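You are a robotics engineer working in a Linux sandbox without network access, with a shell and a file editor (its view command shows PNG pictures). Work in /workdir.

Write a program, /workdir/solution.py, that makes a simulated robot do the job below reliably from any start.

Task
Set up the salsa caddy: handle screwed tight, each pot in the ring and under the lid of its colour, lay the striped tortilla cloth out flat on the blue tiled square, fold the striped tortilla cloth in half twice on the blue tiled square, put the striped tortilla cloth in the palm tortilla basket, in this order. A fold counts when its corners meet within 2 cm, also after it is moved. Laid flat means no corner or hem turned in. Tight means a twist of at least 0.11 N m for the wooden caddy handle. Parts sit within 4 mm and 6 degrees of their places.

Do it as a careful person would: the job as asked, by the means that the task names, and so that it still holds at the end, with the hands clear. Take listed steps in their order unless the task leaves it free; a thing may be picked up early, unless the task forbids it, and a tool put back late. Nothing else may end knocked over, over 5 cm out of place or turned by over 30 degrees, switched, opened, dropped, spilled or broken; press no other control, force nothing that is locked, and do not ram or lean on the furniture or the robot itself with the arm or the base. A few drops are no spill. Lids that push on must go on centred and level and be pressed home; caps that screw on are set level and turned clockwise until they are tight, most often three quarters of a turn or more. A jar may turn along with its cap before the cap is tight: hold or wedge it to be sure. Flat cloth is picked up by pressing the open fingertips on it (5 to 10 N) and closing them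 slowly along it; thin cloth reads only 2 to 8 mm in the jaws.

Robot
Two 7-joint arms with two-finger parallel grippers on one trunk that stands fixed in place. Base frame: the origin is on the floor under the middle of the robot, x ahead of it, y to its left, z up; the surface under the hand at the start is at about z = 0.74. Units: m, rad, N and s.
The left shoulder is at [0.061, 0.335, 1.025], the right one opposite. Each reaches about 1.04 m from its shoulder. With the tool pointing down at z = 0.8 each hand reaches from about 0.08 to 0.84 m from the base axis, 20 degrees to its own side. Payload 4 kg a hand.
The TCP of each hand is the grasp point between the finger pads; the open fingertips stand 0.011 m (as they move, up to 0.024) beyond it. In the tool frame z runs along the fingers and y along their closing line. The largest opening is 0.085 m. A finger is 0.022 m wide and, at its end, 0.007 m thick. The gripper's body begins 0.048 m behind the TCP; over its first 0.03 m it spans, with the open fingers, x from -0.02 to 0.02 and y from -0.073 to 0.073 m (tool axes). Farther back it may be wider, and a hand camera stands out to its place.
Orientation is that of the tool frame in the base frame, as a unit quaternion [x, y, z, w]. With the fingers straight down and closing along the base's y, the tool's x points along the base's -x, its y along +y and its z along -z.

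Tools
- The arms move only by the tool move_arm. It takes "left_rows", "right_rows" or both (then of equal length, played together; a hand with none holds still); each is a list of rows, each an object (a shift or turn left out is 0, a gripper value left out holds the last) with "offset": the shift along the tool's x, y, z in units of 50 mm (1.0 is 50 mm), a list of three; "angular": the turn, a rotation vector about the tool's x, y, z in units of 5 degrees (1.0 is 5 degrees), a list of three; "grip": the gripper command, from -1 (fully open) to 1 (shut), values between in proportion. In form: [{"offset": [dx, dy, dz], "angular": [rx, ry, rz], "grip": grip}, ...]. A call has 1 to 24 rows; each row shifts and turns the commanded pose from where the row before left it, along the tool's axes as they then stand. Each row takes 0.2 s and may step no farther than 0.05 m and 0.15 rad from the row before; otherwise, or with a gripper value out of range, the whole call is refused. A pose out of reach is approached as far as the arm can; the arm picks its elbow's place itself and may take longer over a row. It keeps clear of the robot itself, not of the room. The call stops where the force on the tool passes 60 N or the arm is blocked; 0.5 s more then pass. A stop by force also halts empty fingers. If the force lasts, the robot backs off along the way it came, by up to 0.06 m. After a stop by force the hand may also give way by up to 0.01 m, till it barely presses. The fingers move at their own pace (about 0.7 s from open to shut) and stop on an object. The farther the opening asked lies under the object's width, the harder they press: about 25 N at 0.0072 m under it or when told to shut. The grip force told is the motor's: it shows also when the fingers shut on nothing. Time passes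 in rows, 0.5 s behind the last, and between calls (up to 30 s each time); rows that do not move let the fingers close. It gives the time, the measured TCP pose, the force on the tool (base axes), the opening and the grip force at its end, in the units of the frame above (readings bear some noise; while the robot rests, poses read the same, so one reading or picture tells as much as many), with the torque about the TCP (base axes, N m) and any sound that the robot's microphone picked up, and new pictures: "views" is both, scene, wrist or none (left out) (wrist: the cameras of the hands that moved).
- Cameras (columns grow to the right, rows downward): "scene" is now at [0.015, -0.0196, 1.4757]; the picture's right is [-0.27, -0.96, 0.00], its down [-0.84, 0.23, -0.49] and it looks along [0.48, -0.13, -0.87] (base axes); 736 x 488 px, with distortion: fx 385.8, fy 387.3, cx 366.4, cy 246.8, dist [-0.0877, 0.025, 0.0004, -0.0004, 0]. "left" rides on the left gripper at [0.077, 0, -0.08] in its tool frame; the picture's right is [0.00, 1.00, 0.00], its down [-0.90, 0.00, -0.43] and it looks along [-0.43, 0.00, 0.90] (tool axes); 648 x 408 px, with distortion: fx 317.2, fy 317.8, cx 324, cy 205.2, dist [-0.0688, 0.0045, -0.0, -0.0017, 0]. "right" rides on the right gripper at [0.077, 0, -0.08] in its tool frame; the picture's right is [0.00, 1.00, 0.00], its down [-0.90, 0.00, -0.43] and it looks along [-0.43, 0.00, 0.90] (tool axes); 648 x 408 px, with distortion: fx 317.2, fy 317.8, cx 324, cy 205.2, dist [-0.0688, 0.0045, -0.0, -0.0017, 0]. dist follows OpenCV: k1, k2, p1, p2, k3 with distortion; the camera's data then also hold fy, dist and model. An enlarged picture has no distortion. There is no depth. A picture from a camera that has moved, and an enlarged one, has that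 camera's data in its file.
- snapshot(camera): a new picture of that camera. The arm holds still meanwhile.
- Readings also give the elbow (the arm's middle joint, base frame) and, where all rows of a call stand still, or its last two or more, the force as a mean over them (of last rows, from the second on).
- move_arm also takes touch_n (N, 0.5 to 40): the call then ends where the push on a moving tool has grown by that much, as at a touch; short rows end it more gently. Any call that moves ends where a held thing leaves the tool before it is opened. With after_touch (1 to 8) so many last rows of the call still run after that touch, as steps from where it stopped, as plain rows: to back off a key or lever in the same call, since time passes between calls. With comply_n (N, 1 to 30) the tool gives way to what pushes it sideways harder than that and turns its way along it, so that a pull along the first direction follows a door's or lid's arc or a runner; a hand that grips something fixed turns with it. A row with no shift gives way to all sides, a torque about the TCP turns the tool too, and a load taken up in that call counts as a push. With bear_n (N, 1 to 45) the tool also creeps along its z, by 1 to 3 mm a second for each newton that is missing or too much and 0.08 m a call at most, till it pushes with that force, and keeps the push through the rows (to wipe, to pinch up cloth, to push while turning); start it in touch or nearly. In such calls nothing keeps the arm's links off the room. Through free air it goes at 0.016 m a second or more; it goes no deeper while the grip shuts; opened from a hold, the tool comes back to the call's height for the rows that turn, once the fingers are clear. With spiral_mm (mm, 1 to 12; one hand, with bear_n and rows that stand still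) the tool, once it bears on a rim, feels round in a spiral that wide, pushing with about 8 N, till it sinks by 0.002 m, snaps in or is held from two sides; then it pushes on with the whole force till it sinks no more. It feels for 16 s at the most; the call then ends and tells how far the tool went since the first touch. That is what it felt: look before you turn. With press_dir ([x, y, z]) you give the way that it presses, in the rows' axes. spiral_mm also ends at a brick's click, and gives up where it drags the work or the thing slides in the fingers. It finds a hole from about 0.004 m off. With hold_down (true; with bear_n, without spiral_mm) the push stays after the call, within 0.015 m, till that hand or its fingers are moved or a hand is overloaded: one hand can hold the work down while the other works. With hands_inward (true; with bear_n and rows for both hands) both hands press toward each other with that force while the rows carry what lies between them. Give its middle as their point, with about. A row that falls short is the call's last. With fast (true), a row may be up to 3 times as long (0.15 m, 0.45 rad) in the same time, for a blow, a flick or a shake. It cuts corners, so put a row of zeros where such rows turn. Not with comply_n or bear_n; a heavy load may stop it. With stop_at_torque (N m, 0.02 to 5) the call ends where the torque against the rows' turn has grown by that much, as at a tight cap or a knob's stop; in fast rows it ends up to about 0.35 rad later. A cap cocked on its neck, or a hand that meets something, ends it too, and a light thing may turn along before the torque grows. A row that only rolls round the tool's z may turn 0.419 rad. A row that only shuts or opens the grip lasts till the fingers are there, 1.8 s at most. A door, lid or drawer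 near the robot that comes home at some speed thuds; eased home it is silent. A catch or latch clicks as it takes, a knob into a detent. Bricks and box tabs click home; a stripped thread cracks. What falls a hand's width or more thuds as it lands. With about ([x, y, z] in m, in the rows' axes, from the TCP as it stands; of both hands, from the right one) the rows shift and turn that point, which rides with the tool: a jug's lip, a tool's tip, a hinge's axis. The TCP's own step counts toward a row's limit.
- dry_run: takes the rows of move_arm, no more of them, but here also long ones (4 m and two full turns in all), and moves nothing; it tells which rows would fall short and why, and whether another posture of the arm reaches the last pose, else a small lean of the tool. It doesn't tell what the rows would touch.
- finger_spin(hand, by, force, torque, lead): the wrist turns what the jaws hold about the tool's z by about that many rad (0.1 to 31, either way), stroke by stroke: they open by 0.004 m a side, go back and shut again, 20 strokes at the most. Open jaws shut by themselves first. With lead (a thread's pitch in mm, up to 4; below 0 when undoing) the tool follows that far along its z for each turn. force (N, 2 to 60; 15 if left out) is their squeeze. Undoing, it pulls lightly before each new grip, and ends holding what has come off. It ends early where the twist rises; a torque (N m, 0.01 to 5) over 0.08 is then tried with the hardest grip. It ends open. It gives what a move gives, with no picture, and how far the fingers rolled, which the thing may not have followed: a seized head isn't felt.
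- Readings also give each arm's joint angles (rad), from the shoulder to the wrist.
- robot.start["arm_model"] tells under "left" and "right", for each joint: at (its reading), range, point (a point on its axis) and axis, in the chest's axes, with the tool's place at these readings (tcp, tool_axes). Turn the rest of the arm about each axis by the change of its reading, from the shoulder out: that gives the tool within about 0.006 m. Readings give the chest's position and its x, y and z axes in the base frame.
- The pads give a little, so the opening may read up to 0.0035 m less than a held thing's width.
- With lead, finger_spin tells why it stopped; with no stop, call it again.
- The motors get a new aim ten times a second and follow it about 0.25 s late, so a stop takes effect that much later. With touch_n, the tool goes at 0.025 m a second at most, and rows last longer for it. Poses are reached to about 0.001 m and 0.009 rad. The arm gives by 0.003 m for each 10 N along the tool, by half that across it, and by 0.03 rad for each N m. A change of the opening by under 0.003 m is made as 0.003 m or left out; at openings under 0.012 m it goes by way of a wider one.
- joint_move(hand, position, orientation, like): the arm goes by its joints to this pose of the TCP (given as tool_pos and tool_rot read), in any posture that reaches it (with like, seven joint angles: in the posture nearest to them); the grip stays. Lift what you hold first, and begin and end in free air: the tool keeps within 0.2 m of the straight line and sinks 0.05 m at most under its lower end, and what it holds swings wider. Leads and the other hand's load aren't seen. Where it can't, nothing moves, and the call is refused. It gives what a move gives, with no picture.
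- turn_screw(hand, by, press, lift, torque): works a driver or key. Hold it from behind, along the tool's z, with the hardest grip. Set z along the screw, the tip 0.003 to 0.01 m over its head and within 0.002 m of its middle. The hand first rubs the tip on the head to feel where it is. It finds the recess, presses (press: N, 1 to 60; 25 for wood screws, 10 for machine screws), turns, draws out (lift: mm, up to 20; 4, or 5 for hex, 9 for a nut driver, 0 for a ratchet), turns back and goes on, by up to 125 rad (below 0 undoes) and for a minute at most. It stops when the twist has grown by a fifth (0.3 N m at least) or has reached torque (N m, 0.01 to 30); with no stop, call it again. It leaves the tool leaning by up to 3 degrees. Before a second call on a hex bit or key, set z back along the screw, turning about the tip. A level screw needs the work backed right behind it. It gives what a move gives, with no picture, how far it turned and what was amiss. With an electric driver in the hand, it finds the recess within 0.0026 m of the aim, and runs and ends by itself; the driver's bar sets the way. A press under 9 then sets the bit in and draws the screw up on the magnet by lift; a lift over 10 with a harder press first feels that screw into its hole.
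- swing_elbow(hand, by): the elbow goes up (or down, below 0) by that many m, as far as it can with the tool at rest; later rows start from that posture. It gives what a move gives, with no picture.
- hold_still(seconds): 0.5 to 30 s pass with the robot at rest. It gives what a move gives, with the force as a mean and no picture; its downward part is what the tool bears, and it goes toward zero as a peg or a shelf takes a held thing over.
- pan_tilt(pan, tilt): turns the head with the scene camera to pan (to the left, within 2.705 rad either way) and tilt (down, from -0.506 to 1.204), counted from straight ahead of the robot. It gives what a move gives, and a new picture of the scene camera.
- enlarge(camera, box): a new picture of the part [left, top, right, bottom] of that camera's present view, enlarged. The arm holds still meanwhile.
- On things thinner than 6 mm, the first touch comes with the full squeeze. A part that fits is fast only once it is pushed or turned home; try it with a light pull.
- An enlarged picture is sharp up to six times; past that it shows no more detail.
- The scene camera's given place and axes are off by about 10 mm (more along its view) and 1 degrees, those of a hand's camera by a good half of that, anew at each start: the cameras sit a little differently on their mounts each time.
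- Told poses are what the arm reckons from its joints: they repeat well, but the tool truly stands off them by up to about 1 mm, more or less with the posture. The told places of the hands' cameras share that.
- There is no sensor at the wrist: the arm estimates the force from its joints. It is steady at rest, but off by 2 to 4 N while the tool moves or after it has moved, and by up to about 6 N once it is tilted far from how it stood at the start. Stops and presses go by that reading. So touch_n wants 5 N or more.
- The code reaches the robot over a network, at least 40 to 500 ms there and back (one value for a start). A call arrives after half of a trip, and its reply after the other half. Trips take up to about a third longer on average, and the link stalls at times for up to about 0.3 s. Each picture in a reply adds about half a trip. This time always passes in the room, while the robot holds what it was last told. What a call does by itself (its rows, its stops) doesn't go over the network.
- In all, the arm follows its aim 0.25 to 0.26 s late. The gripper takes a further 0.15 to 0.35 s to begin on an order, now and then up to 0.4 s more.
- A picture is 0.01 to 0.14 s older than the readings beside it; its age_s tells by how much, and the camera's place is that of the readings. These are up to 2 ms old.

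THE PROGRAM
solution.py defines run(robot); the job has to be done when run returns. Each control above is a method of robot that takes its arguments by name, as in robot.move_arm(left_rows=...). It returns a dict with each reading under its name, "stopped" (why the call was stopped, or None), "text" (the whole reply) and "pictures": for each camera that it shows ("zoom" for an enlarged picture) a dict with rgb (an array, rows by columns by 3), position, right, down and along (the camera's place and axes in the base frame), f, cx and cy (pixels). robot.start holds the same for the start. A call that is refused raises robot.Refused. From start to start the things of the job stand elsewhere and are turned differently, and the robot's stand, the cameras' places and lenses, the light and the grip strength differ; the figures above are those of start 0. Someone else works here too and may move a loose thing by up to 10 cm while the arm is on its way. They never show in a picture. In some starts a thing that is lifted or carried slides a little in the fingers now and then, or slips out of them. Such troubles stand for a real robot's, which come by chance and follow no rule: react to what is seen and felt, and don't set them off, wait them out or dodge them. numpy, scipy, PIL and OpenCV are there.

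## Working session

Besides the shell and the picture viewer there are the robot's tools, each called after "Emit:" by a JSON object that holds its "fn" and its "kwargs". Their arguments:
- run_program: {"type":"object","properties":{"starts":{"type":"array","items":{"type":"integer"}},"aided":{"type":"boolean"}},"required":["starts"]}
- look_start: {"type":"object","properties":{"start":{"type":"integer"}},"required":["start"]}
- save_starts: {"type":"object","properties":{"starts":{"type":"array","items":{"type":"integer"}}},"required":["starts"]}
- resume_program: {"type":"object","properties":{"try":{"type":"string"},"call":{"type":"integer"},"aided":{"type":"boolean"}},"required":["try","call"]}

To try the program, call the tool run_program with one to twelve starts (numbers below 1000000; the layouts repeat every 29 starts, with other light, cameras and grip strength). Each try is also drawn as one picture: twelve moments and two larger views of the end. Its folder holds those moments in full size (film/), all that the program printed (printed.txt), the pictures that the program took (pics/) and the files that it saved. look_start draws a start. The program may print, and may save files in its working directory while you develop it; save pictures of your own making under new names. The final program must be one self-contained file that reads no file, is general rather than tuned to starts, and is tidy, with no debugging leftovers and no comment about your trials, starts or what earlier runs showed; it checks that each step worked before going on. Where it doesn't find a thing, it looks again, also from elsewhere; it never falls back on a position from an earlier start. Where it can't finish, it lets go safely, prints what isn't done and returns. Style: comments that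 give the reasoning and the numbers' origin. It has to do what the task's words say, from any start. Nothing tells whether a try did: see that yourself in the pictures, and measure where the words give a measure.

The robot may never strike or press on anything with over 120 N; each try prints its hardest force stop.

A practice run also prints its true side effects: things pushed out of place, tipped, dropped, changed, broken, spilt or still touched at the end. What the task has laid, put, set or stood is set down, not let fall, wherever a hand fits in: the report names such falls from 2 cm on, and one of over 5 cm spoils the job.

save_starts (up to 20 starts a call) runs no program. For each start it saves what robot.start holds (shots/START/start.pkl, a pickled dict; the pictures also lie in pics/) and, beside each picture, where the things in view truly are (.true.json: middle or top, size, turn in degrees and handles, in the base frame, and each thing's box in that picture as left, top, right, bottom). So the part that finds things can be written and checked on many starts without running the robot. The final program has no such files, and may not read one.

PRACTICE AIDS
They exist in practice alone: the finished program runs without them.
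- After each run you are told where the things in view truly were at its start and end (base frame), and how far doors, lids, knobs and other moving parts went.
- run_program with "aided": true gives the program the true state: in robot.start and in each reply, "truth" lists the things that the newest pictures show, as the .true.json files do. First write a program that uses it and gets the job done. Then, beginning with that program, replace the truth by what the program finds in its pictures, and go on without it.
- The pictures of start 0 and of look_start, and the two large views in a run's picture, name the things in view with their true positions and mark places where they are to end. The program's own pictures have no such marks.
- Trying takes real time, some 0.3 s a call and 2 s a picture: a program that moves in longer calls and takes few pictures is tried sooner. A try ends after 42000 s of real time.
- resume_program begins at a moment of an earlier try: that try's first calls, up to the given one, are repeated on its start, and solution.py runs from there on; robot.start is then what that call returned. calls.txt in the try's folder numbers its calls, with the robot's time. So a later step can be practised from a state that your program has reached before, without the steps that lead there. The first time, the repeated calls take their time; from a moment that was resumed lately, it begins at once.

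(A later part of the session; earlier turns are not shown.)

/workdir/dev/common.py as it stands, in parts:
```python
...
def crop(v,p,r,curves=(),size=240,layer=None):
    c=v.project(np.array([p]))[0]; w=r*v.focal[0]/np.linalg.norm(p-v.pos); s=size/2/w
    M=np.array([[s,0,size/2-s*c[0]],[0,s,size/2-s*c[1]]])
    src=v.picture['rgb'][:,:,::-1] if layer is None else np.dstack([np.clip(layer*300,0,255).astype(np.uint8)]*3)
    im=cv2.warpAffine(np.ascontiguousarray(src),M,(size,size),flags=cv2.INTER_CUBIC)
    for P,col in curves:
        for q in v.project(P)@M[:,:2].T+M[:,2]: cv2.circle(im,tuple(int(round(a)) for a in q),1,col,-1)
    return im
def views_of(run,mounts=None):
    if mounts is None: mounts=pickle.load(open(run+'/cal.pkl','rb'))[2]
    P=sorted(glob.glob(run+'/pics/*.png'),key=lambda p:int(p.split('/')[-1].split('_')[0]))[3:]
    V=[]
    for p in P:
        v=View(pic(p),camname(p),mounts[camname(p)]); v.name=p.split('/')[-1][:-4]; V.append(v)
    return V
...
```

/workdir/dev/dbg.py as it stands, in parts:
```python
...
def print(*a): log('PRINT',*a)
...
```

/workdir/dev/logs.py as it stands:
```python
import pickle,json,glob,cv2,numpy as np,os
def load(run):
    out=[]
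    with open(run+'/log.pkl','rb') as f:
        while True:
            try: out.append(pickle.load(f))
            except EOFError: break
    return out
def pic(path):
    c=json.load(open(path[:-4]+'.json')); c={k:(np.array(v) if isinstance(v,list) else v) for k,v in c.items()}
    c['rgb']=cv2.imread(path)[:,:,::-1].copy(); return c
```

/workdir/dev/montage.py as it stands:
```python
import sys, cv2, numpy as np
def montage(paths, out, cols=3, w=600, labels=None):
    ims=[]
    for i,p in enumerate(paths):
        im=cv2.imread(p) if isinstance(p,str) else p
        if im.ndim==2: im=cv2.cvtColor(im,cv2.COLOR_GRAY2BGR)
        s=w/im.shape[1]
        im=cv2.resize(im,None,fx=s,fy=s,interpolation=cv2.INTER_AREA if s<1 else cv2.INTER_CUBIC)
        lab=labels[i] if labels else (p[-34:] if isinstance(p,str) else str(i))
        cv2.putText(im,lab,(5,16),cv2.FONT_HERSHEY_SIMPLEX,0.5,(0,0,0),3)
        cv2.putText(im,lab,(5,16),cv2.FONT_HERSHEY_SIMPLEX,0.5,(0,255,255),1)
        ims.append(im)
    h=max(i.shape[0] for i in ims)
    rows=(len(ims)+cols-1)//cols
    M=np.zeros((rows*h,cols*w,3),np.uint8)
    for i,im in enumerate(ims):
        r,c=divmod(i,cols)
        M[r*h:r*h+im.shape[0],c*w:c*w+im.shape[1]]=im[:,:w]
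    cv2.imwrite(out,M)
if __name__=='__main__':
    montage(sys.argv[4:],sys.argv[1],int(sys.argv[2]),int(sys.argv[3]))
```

```bash
cd /workdir/dev && for f in build.py dbg.py full.py y3.py y4.py z7.py z10.py res.py seq.py lk.py ed.py common.py; do echo "=== $f"; cat $f; done; head -c 600 resumed.py; ls
```

```text
=== build.py
import glob,sys
def source(extra=()):
    return ''.join(open(f).read() for f in sorted(glob.glob('/workdir/dev/src/*.py'))).rstrip('\n')+'\n'+''.join('\n'+open(f).read() for f in extra)
if __name__=='__main__':
    open('/workdir/dev/sol.py','w').write(source())
    open('/workdir/solution.py','w').write(source(sys.argv[1:]))
    compile(open('/workdir/solution.py').read(),'solution.py','exec')
=== dbg.py
# ---- debug wrapper (development only)
import time as _time, pickle as _pickle, builtins as _b, traceback as _tb
np.set_printoptions(precision=4,suppress=True,linewidth=200)
TRUTH={}
def log(*a):
    with open('out.txt','a') as f: _b.print(*a,file=f)
_call=Rig.call
_n=[0]; _t0=_time.time()
def _note(r,name,args):
    for x in r.get('truth') or []: TRUTH[x['name']]=x
    with open('log.pkl','ab') as f:
        _pickle.dump((_n[0],name,{k:v for k,v in r.items() if k!='pictures'}),f)
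def _dcall(self,control,**k):
    t=_time.time()
    try: r=_call(self,control,**k)
    except Trouble as e:
        log('   REFUSED',control,e); raise
    _n[0]+=1
    _note(r,control,k)
    if 'left_tool_pos' in r and control not in('snapshot','enlarge'):
        hs=[h for h in HANDS if h+'_rows' in k or k.get('hand')==h]
        extra=[l for l in r['text'].split('\n') if not l.startswith(('left_','right_','chest','head','clock','truth','stopped','left joints allow','right joints allow'))]
        opts={a:b for a,b in k.items() if not a.endswith('_rows') and a not in('position','orientation','like')}
        log(f"  #{_n[0]} {control} t={r['clock']} real={_time.time()-_t0:.0f}",opts or '',*[f"{h[0]}[{len(k.get(h+'_rows',()))}] p={r[h+'_tool_pos']} F={r[h+'_ft_force']} Mz={r[h+'_moment'][2]} o={r[h+'_opening']} g={r[h+'_finger_force']} q7={r[h+'_joint angles'][6]} e={r[h+'_elbow']}" for h in hs],r['stopped'] or '',extra or '')
    else: log(f"  #{_n[0]} {control}",k.get('camera',''))
    return r
Rig.call=_dcall
_init=Rig.__init__
def _dinit(self,robot):
    _init(self,robot); _note(robot.start,'start',{})
Rig.__init__=_dinit
def keep(name,obj): _pickle.dump(obj,open(name+'.pkl','wb'))
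NAME={'red pot':'red salsa pot','green pot':'green salsa pot','white pot':'white cream pot','red lid':'red pot lid','green lid':'green pot lid','white lid':'white pot lid','brown handle':'wooden caddy handle'}
HALF={'pot':.021,'lid':.015,'handle':.062}
def perr(p):
    t=TRUTH.get(NAME.get(str(p)))
    s=f"{p} s{p.support:.2f} t{np.degrees(p.tilt):.0f}"
    return s+(f"/{t['tilt']} e{((p.at(HALF[p.kind])-t['centre'])*1e3).round(1)}" if t else f" {p.foot}")
def note(tag,*a):
    log('NOTE',tag,*[perr(x) if isinstance(x,Part) and tag!='seat' else (round(float(x),4) if isinstance(x,(float,np.floating)) else x) for x in a])
def print(*a): log('PRINT',*a)
_lay=Layout.__init__
def _dlay(self,*a):
    _lay(self,*a); t=TRUTH.get('stone caddy base')
    log('NOTE layout stud',((self.stud-t['centre'])[:2]*1e3).round(1) if t else self.stud,' | '.join(perr(t) if t.kind!='ring' else '%.2f'%t.support for t in self.tops.values()),'H %.2f'%self.handle.support,'loose',*['%s%s%.2f'%(p.colour[0],p.kind[0],p.support) for p in self.loose.values()])
Layout.__init__=_dlay
ROUNDS=13; _k=[0]; PEEK=False
def own(): return np.array(TRUTH['striped tortilla cloth']['own_corners'])
def keep_look(view):
    _k[0]+=1; keep('look%02d'%_k[0],('' if view.camera=='scene' else '*',view.picture,TRUTH.get('striped tortilla cloth')))
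def note_sheet(job,s):
    t=TRUTH.get('striped tortilla cloth')
    log('NOTE look',_k[0],'open %.2f sides %s blunt %s'%(s.open,(s.sides*1e3).round(),(s.blunt*1e3).round()) if s else None,*((t['lies_open'],(np.c_[job.square.local(own()),own()[:,2]-TABLE]*1000).round().astype(int).tolist()) if t else ()))
def peek(rig):
    if PEEK: [rig.snap(h) for h in HANDS]
=== full.py
_run=run; _fw=find_workplace
def find_workplace(rig):
    sq=_fw(rig); keep('cal',(sq.centre,sq.yaw,rig.mounts,TRUTH)); return sq
_cj=ClothJob.__init__
def _dcj(self,*a):
    log('NOTE act CADDY@%d'%self_clock(a[0]))
    for n in ['stone caddy base',*NAME.values()]:
        if n in TRUTH: log('CEND',n,TRUTH[n]['centre'],TRUTH[n]['tilt'],TRUTH[n]['foot_top_z'])
    _cj(self,*a)
def self_clock(rig): return rig.state['clock']
ClothJob.__init__=_dcj
class Enough(Exception): pass
_lk=ClothJob.look; LIMIT=22
def _dlk(self):
    if _k[0]>=LIMIT: raise Enough()
    return _lk(self)
ClothJob.look=_dlk; ROUNDS=30
def run(robot):
    try: _run(robot); log('NOTE DONE')
    except Exception: log(_tb.format_exc())
    if TRUTH: o=own(); log('NOTE act END %.0f'%(1e3*np.linalg.norm(o[:,None]-o,axis=2).max()))
=== y3.py
def run(robot):
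    rig=Rig(robot)
    try:
        square=persist(find_workplace,rig); keep('cal',(square.centre,square.yaw,rig.mounts,TRUTH)); log('NOTE square',(square.centre-TRUTH['blue tiled square']['top'][:2])*1e3,square.yaw)
        caddy=Caddy(rig,square)
        persist(caddy.mount_handle)
        for kind in ('pot','lid'):
            for colour in COLOURS: persist(caddy.place,kind,colour,tries=3)
    except Exception: log(_tb.format_exc())
    for n in ['stone caddy base',*NAME.values()]: log('END',n,TRUTH[n]['centre'],TRUTH[n]['tilt'],TRUTH[n]['foot_top_z'])
=== y4.py
MODE='fast0'
def run(robot):
    rig=Rig(robot); h='right'
    z=lambda:rig.call('enlarge',camera=h,box=[204,140,444,360])
    if MODE=='press': rig.go(h,rig.shifted(h,-.0175*UP),.015); z(); rig.go(h,rig.shifted(h,-.0035*UP),.015)
    if MODE=='fast0': rig.go(h,rig.shifted(h,-.0175*UP),.11); z(); rig.call('hold_still',seconds=3)
    z(); rig.go(h,opening=.036); z()
    rig.go(h,rig.shifted(h,.04*UP),.05,opening=.08); z(); rig.call('hold_still',seconds=8); z()
=== z7.py
def run(robot):
    rig=Rig(robot)
    try:
        sq=persist(find_workplace,rig); keep('cal',(sq.centre,sq.yaw,rig.mounts,TRUTH))
        c=ClothJob(rig,sq,np.array(TRUTH['stone caddy base']['centre'][:2]))
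        c.do(); log('NOTE DONE')
    except Exception: log(_tb.format_exc())
    o=own(); log('END',TRUTH['striped tortilla cloth'],np.linalg.norm(o[:,None]-o,axis=2).max())
=== z10.py
def run(robot):
    rig,sq=resumed(robot)
    try:
        c=ClothJob(rig,sq,np.array(TRUTH['stone caddy base']['centre'][:2]))
        c.do(); log('NOTE DONE')
    except Exception: log(_tb.format_exc())
    o=own(); log('END',TRUTH['striped tortilla cloth'],np.linalg.norm(o[:,None]-o,axis=2).max())
ROUNDS=5
=== res.py
"""python3 res.py RUN : writes resumed.py with that run's calibration"""
import sys,pickle,glob,numpy as np
run='/workdir/runs/'+sys.argv[1]
c,y,m,T=pickle.load(open(run+'/cal.pkl','rb'))
open('/workdir/dev/resumed.py','w').write(f'''def resumed(robot):
    rig=Rig(robot); square=Frame({c.tolist()},{y}); rig.mounts={{k:np.array(v) for k,v in { {k:v.tolist() for k,v in m.items()} }.items()}}
    keep('cal',(square.centre,square.yaw,rig.mounts,TRUTH)); rig.turn_head(square.world((0,0.05)))
    return rig,square
''')
=== seq.py
import sys,glob,re
for r in sys.argv[1:]:
  for run in sorted(glob.glob('/workdir/runs/'+r),key=lambda p:(p.split('_start')[0],int(p.split('start')[-1]))):
    o=[]
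    for l in open(run+'/out.txt'):
        w=l.split()
        if l.startswith('NOTE look'): o.append('\n   ' [:0]+'| %s:%s'%(w[2],w[4] if w[3]=='open' else '-'))
        elif l.startswith('NOTE hold'): o.append('H%.1f%s'%(float(w[2]),'+' if float(w[-2])>0 else '-'))
        elif l.startswith('NOTE stretched'): o.append('s%s%d'%(w[2][0],float(w[3])*1e3))
        elif l.startswith('NOTE trail'): o.append('T')
        elif l.startswith('NOTE smooth'): o.append('S')
        elif l.startswith('NOTE act'): o.append(' '.join(w[2:]))
        elif l.startswith('NOTE DONE'): o.append('DONE')
        elif l.startswith('PRINT') or re.match(r'^\w*\.?\w*(Error|Trouble|Slipped)',l) or l.startswith(('Trouble','Slipped')): o.append('['+l.strip().replace('PRINT ','').replace('flatten: ','')[:60]+']')
    print(run.split('/')[-1],' '.join(o))
=== lk.py
"""lk.py COLS SIZE RUNPREFIX start:look,look ..."""
from looks import *
import re
def pinches(run):
    out={};k=0;last=''
    for l in open(run+'/out.txt'):
        if l.startswith('NOTE look'): k=int(l.split()[2])
        if l.startswith('  #'): last=l
        if l.startswith('NOTE pinch'): out.setdefault(k,[]).extend((eval(p),float(o)) for p,o in re.findall(r'p=(\[.*?\]).*? o=([-\d.e]+)',last))
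    return out
cols,size=int(sys.argv[1]),int(sys.argv[2]); ims=[];L=[]
for a in sys.argv[4:]:
    s,ks=a.split(':'); run=f'/workdir/runs/{sys.argv[3]}_start{s}'; P=pinches(run)
    c,y,m,T=pickle.load(open(run+'/cal.pkl','rb')); sq=Frame(c,y)
    if '-' in ks: ks=','.join(map(str,range(int(ks.split('-')[0]),int(ks.split('-')[1])+1)))
    for k in ks.split(','):
        if not os.path.exists(f'{run}/look{int(k):02d}.pkl'): continue
        tag,p,t=pickle.load(open(f'{run}/look{int(k):02d}.pkl','rb'))
        if tag=='*': ims.append(tile(run,f'{run}/look{int(k):02d}.pkl',size)[0]); L.append(f'{s}:{k}'); continue
        v=View(p,'scene',m['scene']); ch=Chart(sq,(-.19,.19),(-.19,.19),.38/size)
        im=np.ascontiguousarray(np.clip(v.draw(ch,.003)[0]*170,0,255).astype(np.uint8)[:size,:size,::-1][::-1,::-1])
        px=lambda q:tuple(size-1-int(round(a)) for a in ch.index(q)[::-1])
        for i,q in enumerate(t['own_corners'] if t else ()):
            col=(0,160,0) if q[2]<.7425 else (255,0,0); cv2.circle(im,px(q),2,col,1); cv2.putText(im,'ABCD'[i],px(q),0,.45,col,1)
        for q,o in P.get(int(k),()): cv2.drawMarker(im,px(q),(0,0,0),cv2.MARKER_CROSS,10,1)
        ims.append(im); L.append(f"{s}:{k} {t['lies_open'] if t else ''} "+' '.join('%.1f'%(o*1e3) for q,o in P.get(int(k),())))
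montage(ims,'../view/a.png',cols,size,L)
=== ed.py
def sub(f,a,b,n=1):
    p='/workdir/dev/'+(f if '/' in f or not f[0].isdigit() else 'src/'+f); s=open(p).read()
    assert s.count(a)>=1,('missing',f,a[:60])
    assert n!=1 or s.count(a)==1,('many',f,a[:60])
    open(p,'w').write(s.replace(a,b))
def between(f,a,b,new):
    p='/workdir/dev/'+(f if '/' in f or not f[0].isdigit() else 'src/'+f); s=open(p).read()
    i=s.index(a); j=s.index(b,i+1) if b else len(s)
    open(p,'w').write(s[:i]+new+s[j:])
=== common.py
import sys,time; sys.path.insert(0,'/workdir/dev')
import build; exec(build.source())
from logs import *
from montage import montage
np.set_printoptions(precision=3,suppress=True,linewidth=200)
def camname(p):
    c=p.split('_')[-1][:-4]; return 'scene' if c=='zoom' else c
def survey(run):
    c,y,m,T=pickle.load(open(run+'/cal.pkl','rb'))
    P=sorted(glob.glob(run+'/pics/*.png'))[3:]
    return Frame(c,y),[View(pic(p),camname(p),m[camname(p)]) for p in P],T
def bgr(a): return np.ascontiguousarray(np.clip(a*180,0,255).astype(np.uint8)[::-1,::-1,::-1])
SURVEYS=sorted(glob.glob('/workdir/runs/006_*'))
def crop(v,p,r,curves=(),size=240,layer=None):
    c=v.project(np.array([p]))[0]; w=r*v.focal[0]/np.linalg.norm(p-v.pos); s=size/2/w
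    M=np.array([[s,0,size/2-s*c[0]],[0,s,size/2-s*c[1]]])
    src=v.picture['rgb'][:,:,::-1] if layer is None else np.dstack([np.clip(layer*300,0,255).astype(np.uint8)]*3)
    im=cv2.warpAffine(np.ascontiguousarray(src),M,(size,size),flags=cv2.INTER_CUBIC)
    for P,col in curves:
        for q in v.project(P)@M[:,:2].T+M[:,2]: cv2.circle(im,tuple(int(round(a)) for a in q),1,col,-1)
    return im
def views_of(run,mounts=None):
    if mounts is None: mounts=pickle.load(open(run+'/cal.pkl','rb'))[2]
    P=sorted(glob.glob(run+'/pics/*.png'),key=lambda p:int(p.split('/')[-1].split('_')[0]))[3:]
    V=[]
    for p in P:
        v=View(pic(p),camname(p),mounts[camname(p)]); v.name=p.split('/')[-1][:-4]; V.append(v)
    return V
NOTES=[]
def note(*a): NOTES.append(a)
def truth0(s):
    T={}
    for f in glob.glob(f'/workdir/shots/{s}/pics/*.true.json'):
        j=json.load(open(f)); j=j if isinstance(j,list) else j.get('things',j)
        for t in j: T[t['name']]=t
    return T
def resumed(robot):
    rig=Rig(robot); square=Frame([0.5652081903479728, 0.1295942449486914],-0.0011058499355020054); rig.mounts={k:np.array(v) for k,v in {'scene': [-0.003926109077607244, 0.011471461944982692, -0.005437448109715873, 0.00518731596661644, -0.008395220110441338, -0.0004259869026717276, 0.00012587032320693, -3.5632057244699314e-06, 2.7362664992709807e-05], 'left': [0.0034529060845321456, 0.0017594206363135841, 0.0031906231025349754, -0.014806335644370675, -0.003954004915035935, 0.0012968443453197159, -0.00018806127285863998, -2.6233242742478746e-06, 6.977006758663132e-05], 'righbuild.py
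common.py
dbg.py
ed.py
full.py
jl.py
kin.py
last.sh
lk.py
logs.py
looks.py
mock.py
montage.py
pa.py
pm.py
res.py
resumed.py
seq.py
sol.py
src
t.py
t_b.py
t_b2.py
t_c0.py
t_c1.py
t_c2.py
t_c3.py
t_cal.py
t_cal2.py
t_cal3.py
t_col.py
t_in.py
t_l2.py
t_lay.py
t_mock.py
t_prof.py
t_rim.py
t_rim2.py
t_room.py
t_slide.py
t_v.py
var.py
vars.py
x1.py
x2.py
x3.py
xlib.py
y1.py
y2.py
y3.py
y4.py
z1.py
z10.py
z11.py
z2.py
z3.py
z4.py
z5.py
z6.py
z7.py
z8.py
z8r.py
z9.py
```

```bash
cd /workdir/runs && grep -h "NOTE seat" */out.txt | grep lid | awk '{print $NF*1000, $5,$6}' | grep "(0, 0)" | awk '{printf "%.1f ", $1}' | fold -w 200; echo; grep -h "NOTE seat" */out.txt | grep pot | grep "(0, 0)" | awk '{printf "%.1f ", $NF*1000}' | fold -w 200; echo; grep -E "NOTE|PRINT" 028_start86/out.txt | cut -c1-220 | grep -v -E "NOTE (held|peck)" | head -90
```

```text
-0.1 -0.3 -0.8 2.6 -0.6 0.4 0.1 -0.2 1.3 1.7 0.7 2.2 0.8 -0.4 1.5 0.5 -2.2 -0.2 0.7 3.1 1.8 -0.1 1.2 1.4 -0.7 -1.2 2.1 0.7 -0.4 1.9 
4.9 3.2 4.8 7.0 6.5 7.4 -1.1 -0.9 0.2 -1.0 -0.8 -1.2 -0.3 13.5 7.6 7.6 6.5 -0.3 0.1 7.3 -0.6 -0.8 -0.3 0.7 0.7 1.1 -0.2 -1.3 6.9 5.1 3.2 -0.5 -1.6 0.9 11.7 -0.6 -1.3 0.9 0.3 -0.5 6.9 0.7 5.1 5.9 5.8 5
.4 -0.2 -0.5 0.3 -0.5 -0.0 -1.1 -0.2 -0.5 -0.8 -0.2 
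NOTE layout stud [-0.9 -0.5] 0.86 | 0.74 | 0.94 H 0.64 loose rl1.00 rp0.89 gl0.86 gp0.97 wl0.82 wp0.83
NOTE stands brown handle s0.64 t0/0 e[-0.2  0.3  0.2] 0.85 0.0006
NOTE slide [-0.2251  0.2146  0.6385] [0.     0.1039 0.    ]
NOTE stands red ring s0.86 t0 [ 0.698  -0.2707  0.758 ] 1.0 0.001
NOTE stands green ring s0.74 t0 [ 0.6019 -0.2154  0.758 ] 0.7222 0.002
NOTE stands white ring s0.94 t0 [ 0.6024 -0.3255  0.758 ] 0.9799 0.001
PRINT mount_handle: the handle was not seen standing
PRINT mount_handle: the handle was not seen standing
NOTE layout stud [-0.8 -0.3] 0.97 | 0.67 | 0.88 H 0.44 loose rl0.98 rp0.87 gl0.80 gp0.86 wp0.86 wl0.83
NOTE stands brown handle s0.44 t0/0 e[ 0.4 -2.3  1.5] 0.7333 0.0026
NOTE twist 0.03 0.15
NOTE twist 0.06 0.22
PRINT place: the handle was not seen standing
PRINT place: the handle was not seen standing
NOTE layout stud [-1. -0.] 0.77 | 0.67 | 0.82 H 0.47 loose rl1.00 rp0.89 gl0.87 gp0.93 wl0.88 wp0.86
NOTE stands red pot s0.89 t1/0 e[-0.6 -0.4 -0.5] 0.8623 0.0003
NOTE slide [ 2.5235 -0.2471 -0.9131] [-0.     -3.6317 -0.    ]
NOTE stands red ring s0.77 t0 [ 0.698  -0.2695  0.758 ] 0.463 0.0043
NOTE stands green ring s0.67 t0 [ 0.6017 -0.2152  0.758 ] 0.3002 0.0024
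NOTE stands white ring s0.82 t0 [ 0.6023 -0.3254  0.758 ] 0.351 0.0011
NOTE seat red pot (0, 0) -0.0005
NOTE layout stud [-1.  -0.4] red pot s0.98 t1/0 e[-0.6 -1.5 -0.5] | 0.72 | 0.83 H 0.54 loose rl1.00 gl0.84 gp0.87 wl0.99 wp0.88
NOTE stands green pot s0.87 t2/0 e[-0.8 -0.7 -0.9] 0.9833 0.0013
NOTE slide [ 0.0207 -0.0251  0.0096] [-0.    -0.124  0.   ]
NOTE stands red pot s0.98 t1/0 e[-0.6 -1.5 -0.5] 0.0 0.0
NOTE stands green ring s0.72 t0 [ 0.6015 -0.2154  0.758 ] 0.5064 0.0022
NOTE stands white ring s0.83 t0 [ 0.6021 -0.3256  0.758 ] 0.325 0.0019
NOTE seat green pot (0, 0) -0.0008
NOTE layout stud [-0.5 -0.2] red pot s0.97 t1/0 e[-0.7 -1.5 -0.6] | green pot s0.85 t1/0 e[-0.3 -1.3 -0.8] | 0.82 H 0.42 loose rl1.00 gl0.86 wl0.94 wp0.86
NOTE closer white pot s0.86 t15/16 e[-0.1 -0.4 -0.1] white pot s0.93 t16/16 e[ 0.  -0.2 -0.4]
NOTE stands white pot s0.86 t16/16 e[ 0.  -0.2 -0.4] 0.7333 0.0015
NOTE slide [ 0.5045 -0.3535  0.07  ] [-0.     -0.6872  0.    ]
NOTE stands red pot s0.97 t1/0 e[-0.7 -1.5 -0.6] 0.0 0.0
NOTE stands green pot s0.85 t1/0 e[-0.3 -1.3 -0.8] 0.0 0.0
NOTE stands white ring s0.82 t0 [ 0.6022 -0.3254  0.758 ] 0.6259 0.0003
NOTE seat white pot (0, 0) -0.0002
NOTE layout stud [-0.3 -0.2] red pot s0.97 t1/0 e[-0.8 -1.3  0. ] | green pot s0.85 t2/0 e[-0.5 -1.2 -0.6] | white pot s0.91 t1/0 e[-0.7 -0.4  0.5] H 0.51 loose rl1.00 gl0.86 wl0.87
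NOTE stands red lid s1.00 t1/0 e[-0.1 -0.6  0.9] 1.0 0.0008
NOTE slide [ 0.894  -0.6044  0.4502] [-0.     -0.9149 -0.    ]
NOTE stands red pot s0.97 t1/0 e[-0.8 -1.3  0. ] 0.3714 0.0009
NOTE stands green pot s0.85 t2/0 e[-0.5 -1.2 -0.6] 0.0756 0.0011
NOTE stands white pot s0.91 t1/0 e[-0.7 -0.4  0.5] 0.1055 0.0004
NOTE seat red lid (0, 0) 0.0007
NOTE layout stud [-0.2  0.6] red lid s0.80 t7/0 e[-0.3  2.1  1.8] | green pot s0.85 t1/0 e[ 0.2 -1.  -0.4] | white pot s0.91 t1/0 e[-0.1 -0.4  0.9] H 0.58 loose gl0.86 wl0.82 rl0.80
PRINT place: the red lid is not seen in its place
NOTE layout stud [-0.6  0.6] red lid s0.80 t8/0 e[-0.9  2.1  1.3] | green pot s0.85 t2/0 e[-0.3 -1.  -0.9] | white pot s0.91 t1/0 e[-0.5 -0.3  0.3] H 0.49 loose gl0.87 wl0.84 rl0.80
NOTE closer red lid s0.80 t8/0 e[-0.9  2.1  1.3] red lid s0.76 t9/0 e[-3.1  1.5  1.5]
NOTE stands red lid s0.80 t9/0 e[-3.1  1.5  1.5] 0.6869 0.001
NOTE slide [-3.2433 -0.059  -0.5221] [-0.      4.9592 -0.    ]
NOTE stands green pot s0.85 t2/0 e[-0.3 -1.  -0.9] 0.0 0.0
NOTE stands white pot s0.91 t1/0 e[-0.5 -0.3  0.3] 0.0 0.0
PRINT place: the base is no longer where it was seen
NOTE layout stud [-0.1  0.2] red lid s0.65 t2/0 e[-0.  -0.9  0.8] | green pot s0.82 t1/0 e[-0.1 -1.3 -0.7] | white pot s0.90 t1/0 e[-0.6 -0.5  0.6] H 0.52 loose gl0.85 wl0.98
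NOTE stands green lid s0.85 t2/0 e[-1.6 -0.8  0. ] 0.8666 0.0013
NOTE slide [ 0.4164 -0.0835 -0.8109] [ 0.     -0.3914 -0.    ]
NOTE stands red lid s0.65 t2/0 e[-0.  -0.9  0.8] 0.0818 0.0003
NOTE stands green pot s0.82 t1/0 e[-0.1 -1.3 -0.7] 0.4644 0.0009
NOTE stands white pot s0.90 t1/0 e[-0.6 -0.5  0.6] 0.05 0.0013
NOTE seat green lid (0, 0) -0.0004
NOTE layout stud [-1.5 -1. ] red lid s0.68 t3/0 e[ 0.5 -0.6  0.8] | green lid s0.38 t15/0 e[-7.1 -4.5 -3.6] | white pot s0.91 t1/0 e[-0.4 -0.5  0.5] H 0.53 loose wl0.81
NOTE stands white lid s0.81 t3/0 e[-0.3 -2.2  1.7] 1.0 0.0005
NOTE slide [-3.3812 -1.5237  1.5919] [-0.      4.8427  0.    ]
NOTE stands red lid s0.68 t3/0 e[ 0.5 -0.6  0.8] 0.0337 0.0007
NOTE stands green lid s0.38 t15/0 e[-7.1 -4.5 -3.6] 0.0136 0.0001
NOTE stands white pot s0.91 t1/0 e[-0.4 -0.5  0.5] 0.5337 0.0007
NOTE seat white lid (0, 0) 0.0019
PRINT place: the base's three rings were not seen
PRINT place: the base's three rings were not seen
PRINT place: the base's three rings were not seen
PRINT place: the base's three rings were not seen
PRINT Not done: white lid, cloth
NOTE DONE
NOTE act END 150
```

```bash
cd /workdir/dev && python3 build.py && cat > t_hold.py <<'E'
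from common import *
import re
run='/workdir/runs/'+sys.argv[1]
V=views_of(run)
# pictures are numbered in order of taking; find the snapshots that precede a 'slide' note
n=0; idx=[]
for l in open(run+'/out.txt'):
    if re.match(r'\s+#\d+ (snapshot|enlarge|pan_tilt)',l): n+=1
    if l.startswith('NOTE slide'): idx.append(n-1)
print(len(V),n,idx)
montage([V[i].picture['rgb'][:,:,::-1] for i in idx[:9]],'../view/a.png',3,480,[V[i].name for i in idx[:9]])
E
python3 t_hold.py 028_start86
```

```text
224 224 [21, 101, 110, 122, 131, 149, 158, 167]
```

View /workdir/view/a.png

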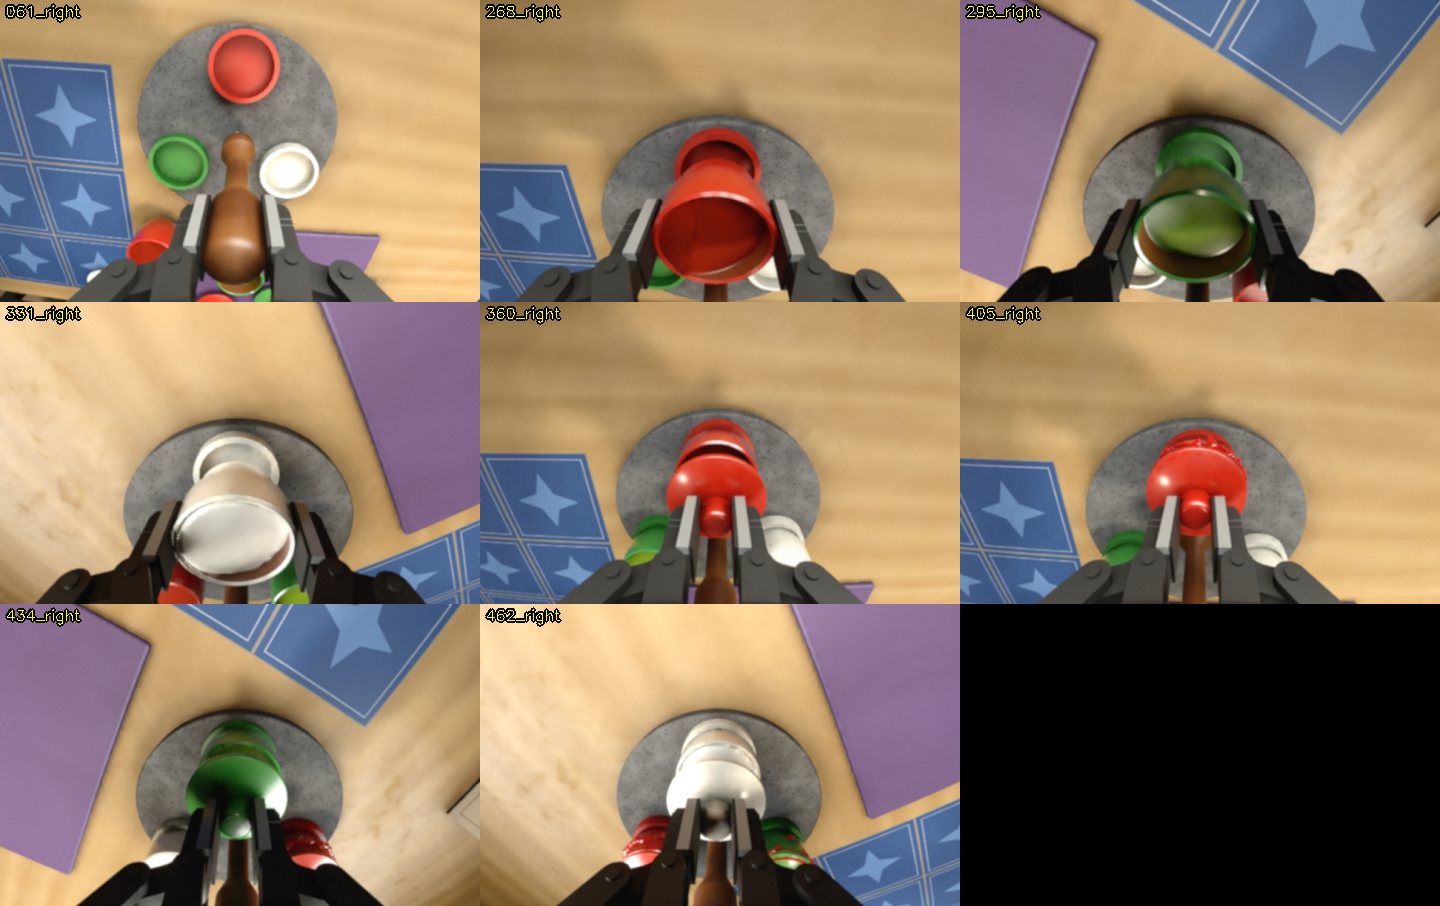

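```bash
cd /workdir/dev && grep -n -A22 "NOTE stands white lid" ../runs/028_start86/out.txt | cut -c1-200; cat > t.py <<'E'
from common import *
run='/workdir/runs/028_start86'
V=views_of(run)
p=np.array([0.634,-0.27,0.8])
montage([crop(V[i],p,.13,size=360) for i in (165,166,167,168,169,170,171,172)],'../view/a.png',4,360,[V[i].name for i in (165,166,167,168,169,170,171,172)])
E
python3 t.py
```

```text
487:NOTE stands white lid s0.81 t3/0 e[-0.3 -2.2  1.7] 1.0 0.0005
488-  #412 move_arm t=829.5 real=996  r[3] p=[0.3724, -0.0967, 0.8011] F=[-0.1, 0.7, -0.3] Mz=0.24 o=0.036 g=0.0 q7=-2.101 e=[0.2471, -0.2021, 1.379]  
489-  #413 move_arm t=830.9 real=997 {'touch_n': 8} r[4] p=[0.3727, -0.0951, 0.7818] F=[-1.5, -0.1, 1.0] Mz=0.31 o=0.036 g=0.0 q7=-2.101 e=[0.259, -0.191, 1.3679]  
490-  #414 move_arm t=832.7 real=999  r[4] p=[0.3727, -0.0951, 0.782] F=[-1.8, 0.1, 0.8] Mz=0.32 o=0.0176 g=22.2 q7=-2.101 e=[0.259, -0.191, 1.369]  
491-  #415 snapshot right
492-NOTE held white lid s0.00 t0/0 e[-0.3 -3.5  1.7] white lid s0.81 t3/0 e[-0.9 -2.4  2.4]
493-  #416 move_arm t=834.4 real=1001  r[4] p=[0.3714, -0.0933, 0.8022] F=[-0.4, 0.3, -3.0] Mz=0.33 o=0.0176 g=22.1 q7=-2.103 e=[0.2448, -0.199, 1.38]  
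494-  #417 move_arm t=839.9 real=1008  r[24] p=[0.4863, -0.3355, 0.8368] F=[-0.7, 0.8, 0.2] Mz=0.01 o=0.0176 g=21.7 q7=-1.799 e=[0.2788, -0.3329, 1.384]  
495-  #418 move_arm t=843.3 real=1012  r[14] p=[0.6033, -0.3244, 0.8558] F=[-1.4, -0.4, -1.0] Mz=0.01 o=0.0176 g=21.7 q7=-2.021 e=[0.3392, -0.3129, 1.339]  
496-  #419 snapshot right
497-NOTE held white lid s0.00 t0/1 e[-1.7 -2.8  1.5] white lid s0.78 t8/1 e[-0.4 -0.8  0.8]
498-NOTE slide [-3.3812 -1.5237  1.5919] [-0.      4.8427  0.    ]
499-NOTE stands red lid s0.68 t3/0 e[ 0.5 -0.6  0.8] 0.0337 0.0007
500-NOTE stands green lid s0.38 t15/0 e[-7.1 -4.5 -3.6] 0.0136 0.0001
501-NOTE stands white pot s0.91 t1/0 e[-0.4 -0.5  0.5] 0.5337 0.0007
502-  #420 move_arm t=844.9 real=1014  r[3] p=[0.6012, -0.3284, 0.8542] F=[-0.6, 0.1, -0.7] Mz=0.26 o=0.0176 g=21.5 q7=-1.936 e=[0.334, -0.3352, 1.344]  
503-  #421 move_arm t=847.2 real=1030 {'touch_n': 6} r[9] p=[0.6013, -0.3286, 0.8376] F=[-1.3, -0.8, -1.0] Mz=0.2 o=0.0176 g=21.9 q7=-1.927 e=[0.3411, -0.335, 1.338] stopped in row 9 (right hand): the
504-NOTE seat white lid (0, 0) 0.0019
505-  #422 move_arm t=848.5 real=1056  r[1] p=[0.6012, -0.3286, 0.8375] F=[-1.0, -0.6, -1.4] Mz=0.2 o=0.0356 g=0.1 q7=-1.927 e=[0.3411, -0.335, 1.338]  
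506-  #423 move_arm t=850.3 real=1107  r[6] p=[0.5999, -0.3285, 0.9397] F=[-0.5, 0.7, -2.8] Mz=0.09 o=0.0356 g=0.1 q7=-2.016 e=[0.306, -0.317, 1.3659]  
507-  #424 move_arm t=854.3 real=1169  r[17] p=[0.3787, -0.0704, 0.9741] F=[-0.6, 0.4, 0.3] Mz=-0.02 o=0.0852 g=0.0 q7=-1.063 e=[0.144, -0.2901, 1.4348]  
508-  #425 snapshot right
509-  #426 move_arm t=856.3 real=1207  r[5] p=[0.3601, -0.27, 0.9742] F=[-1.3, 0.4, -0.4] Mz=0.15 o=0.0852 g=0.0 q7=-0.286 e=[0.028, -0.3392, 1.4437]  
```

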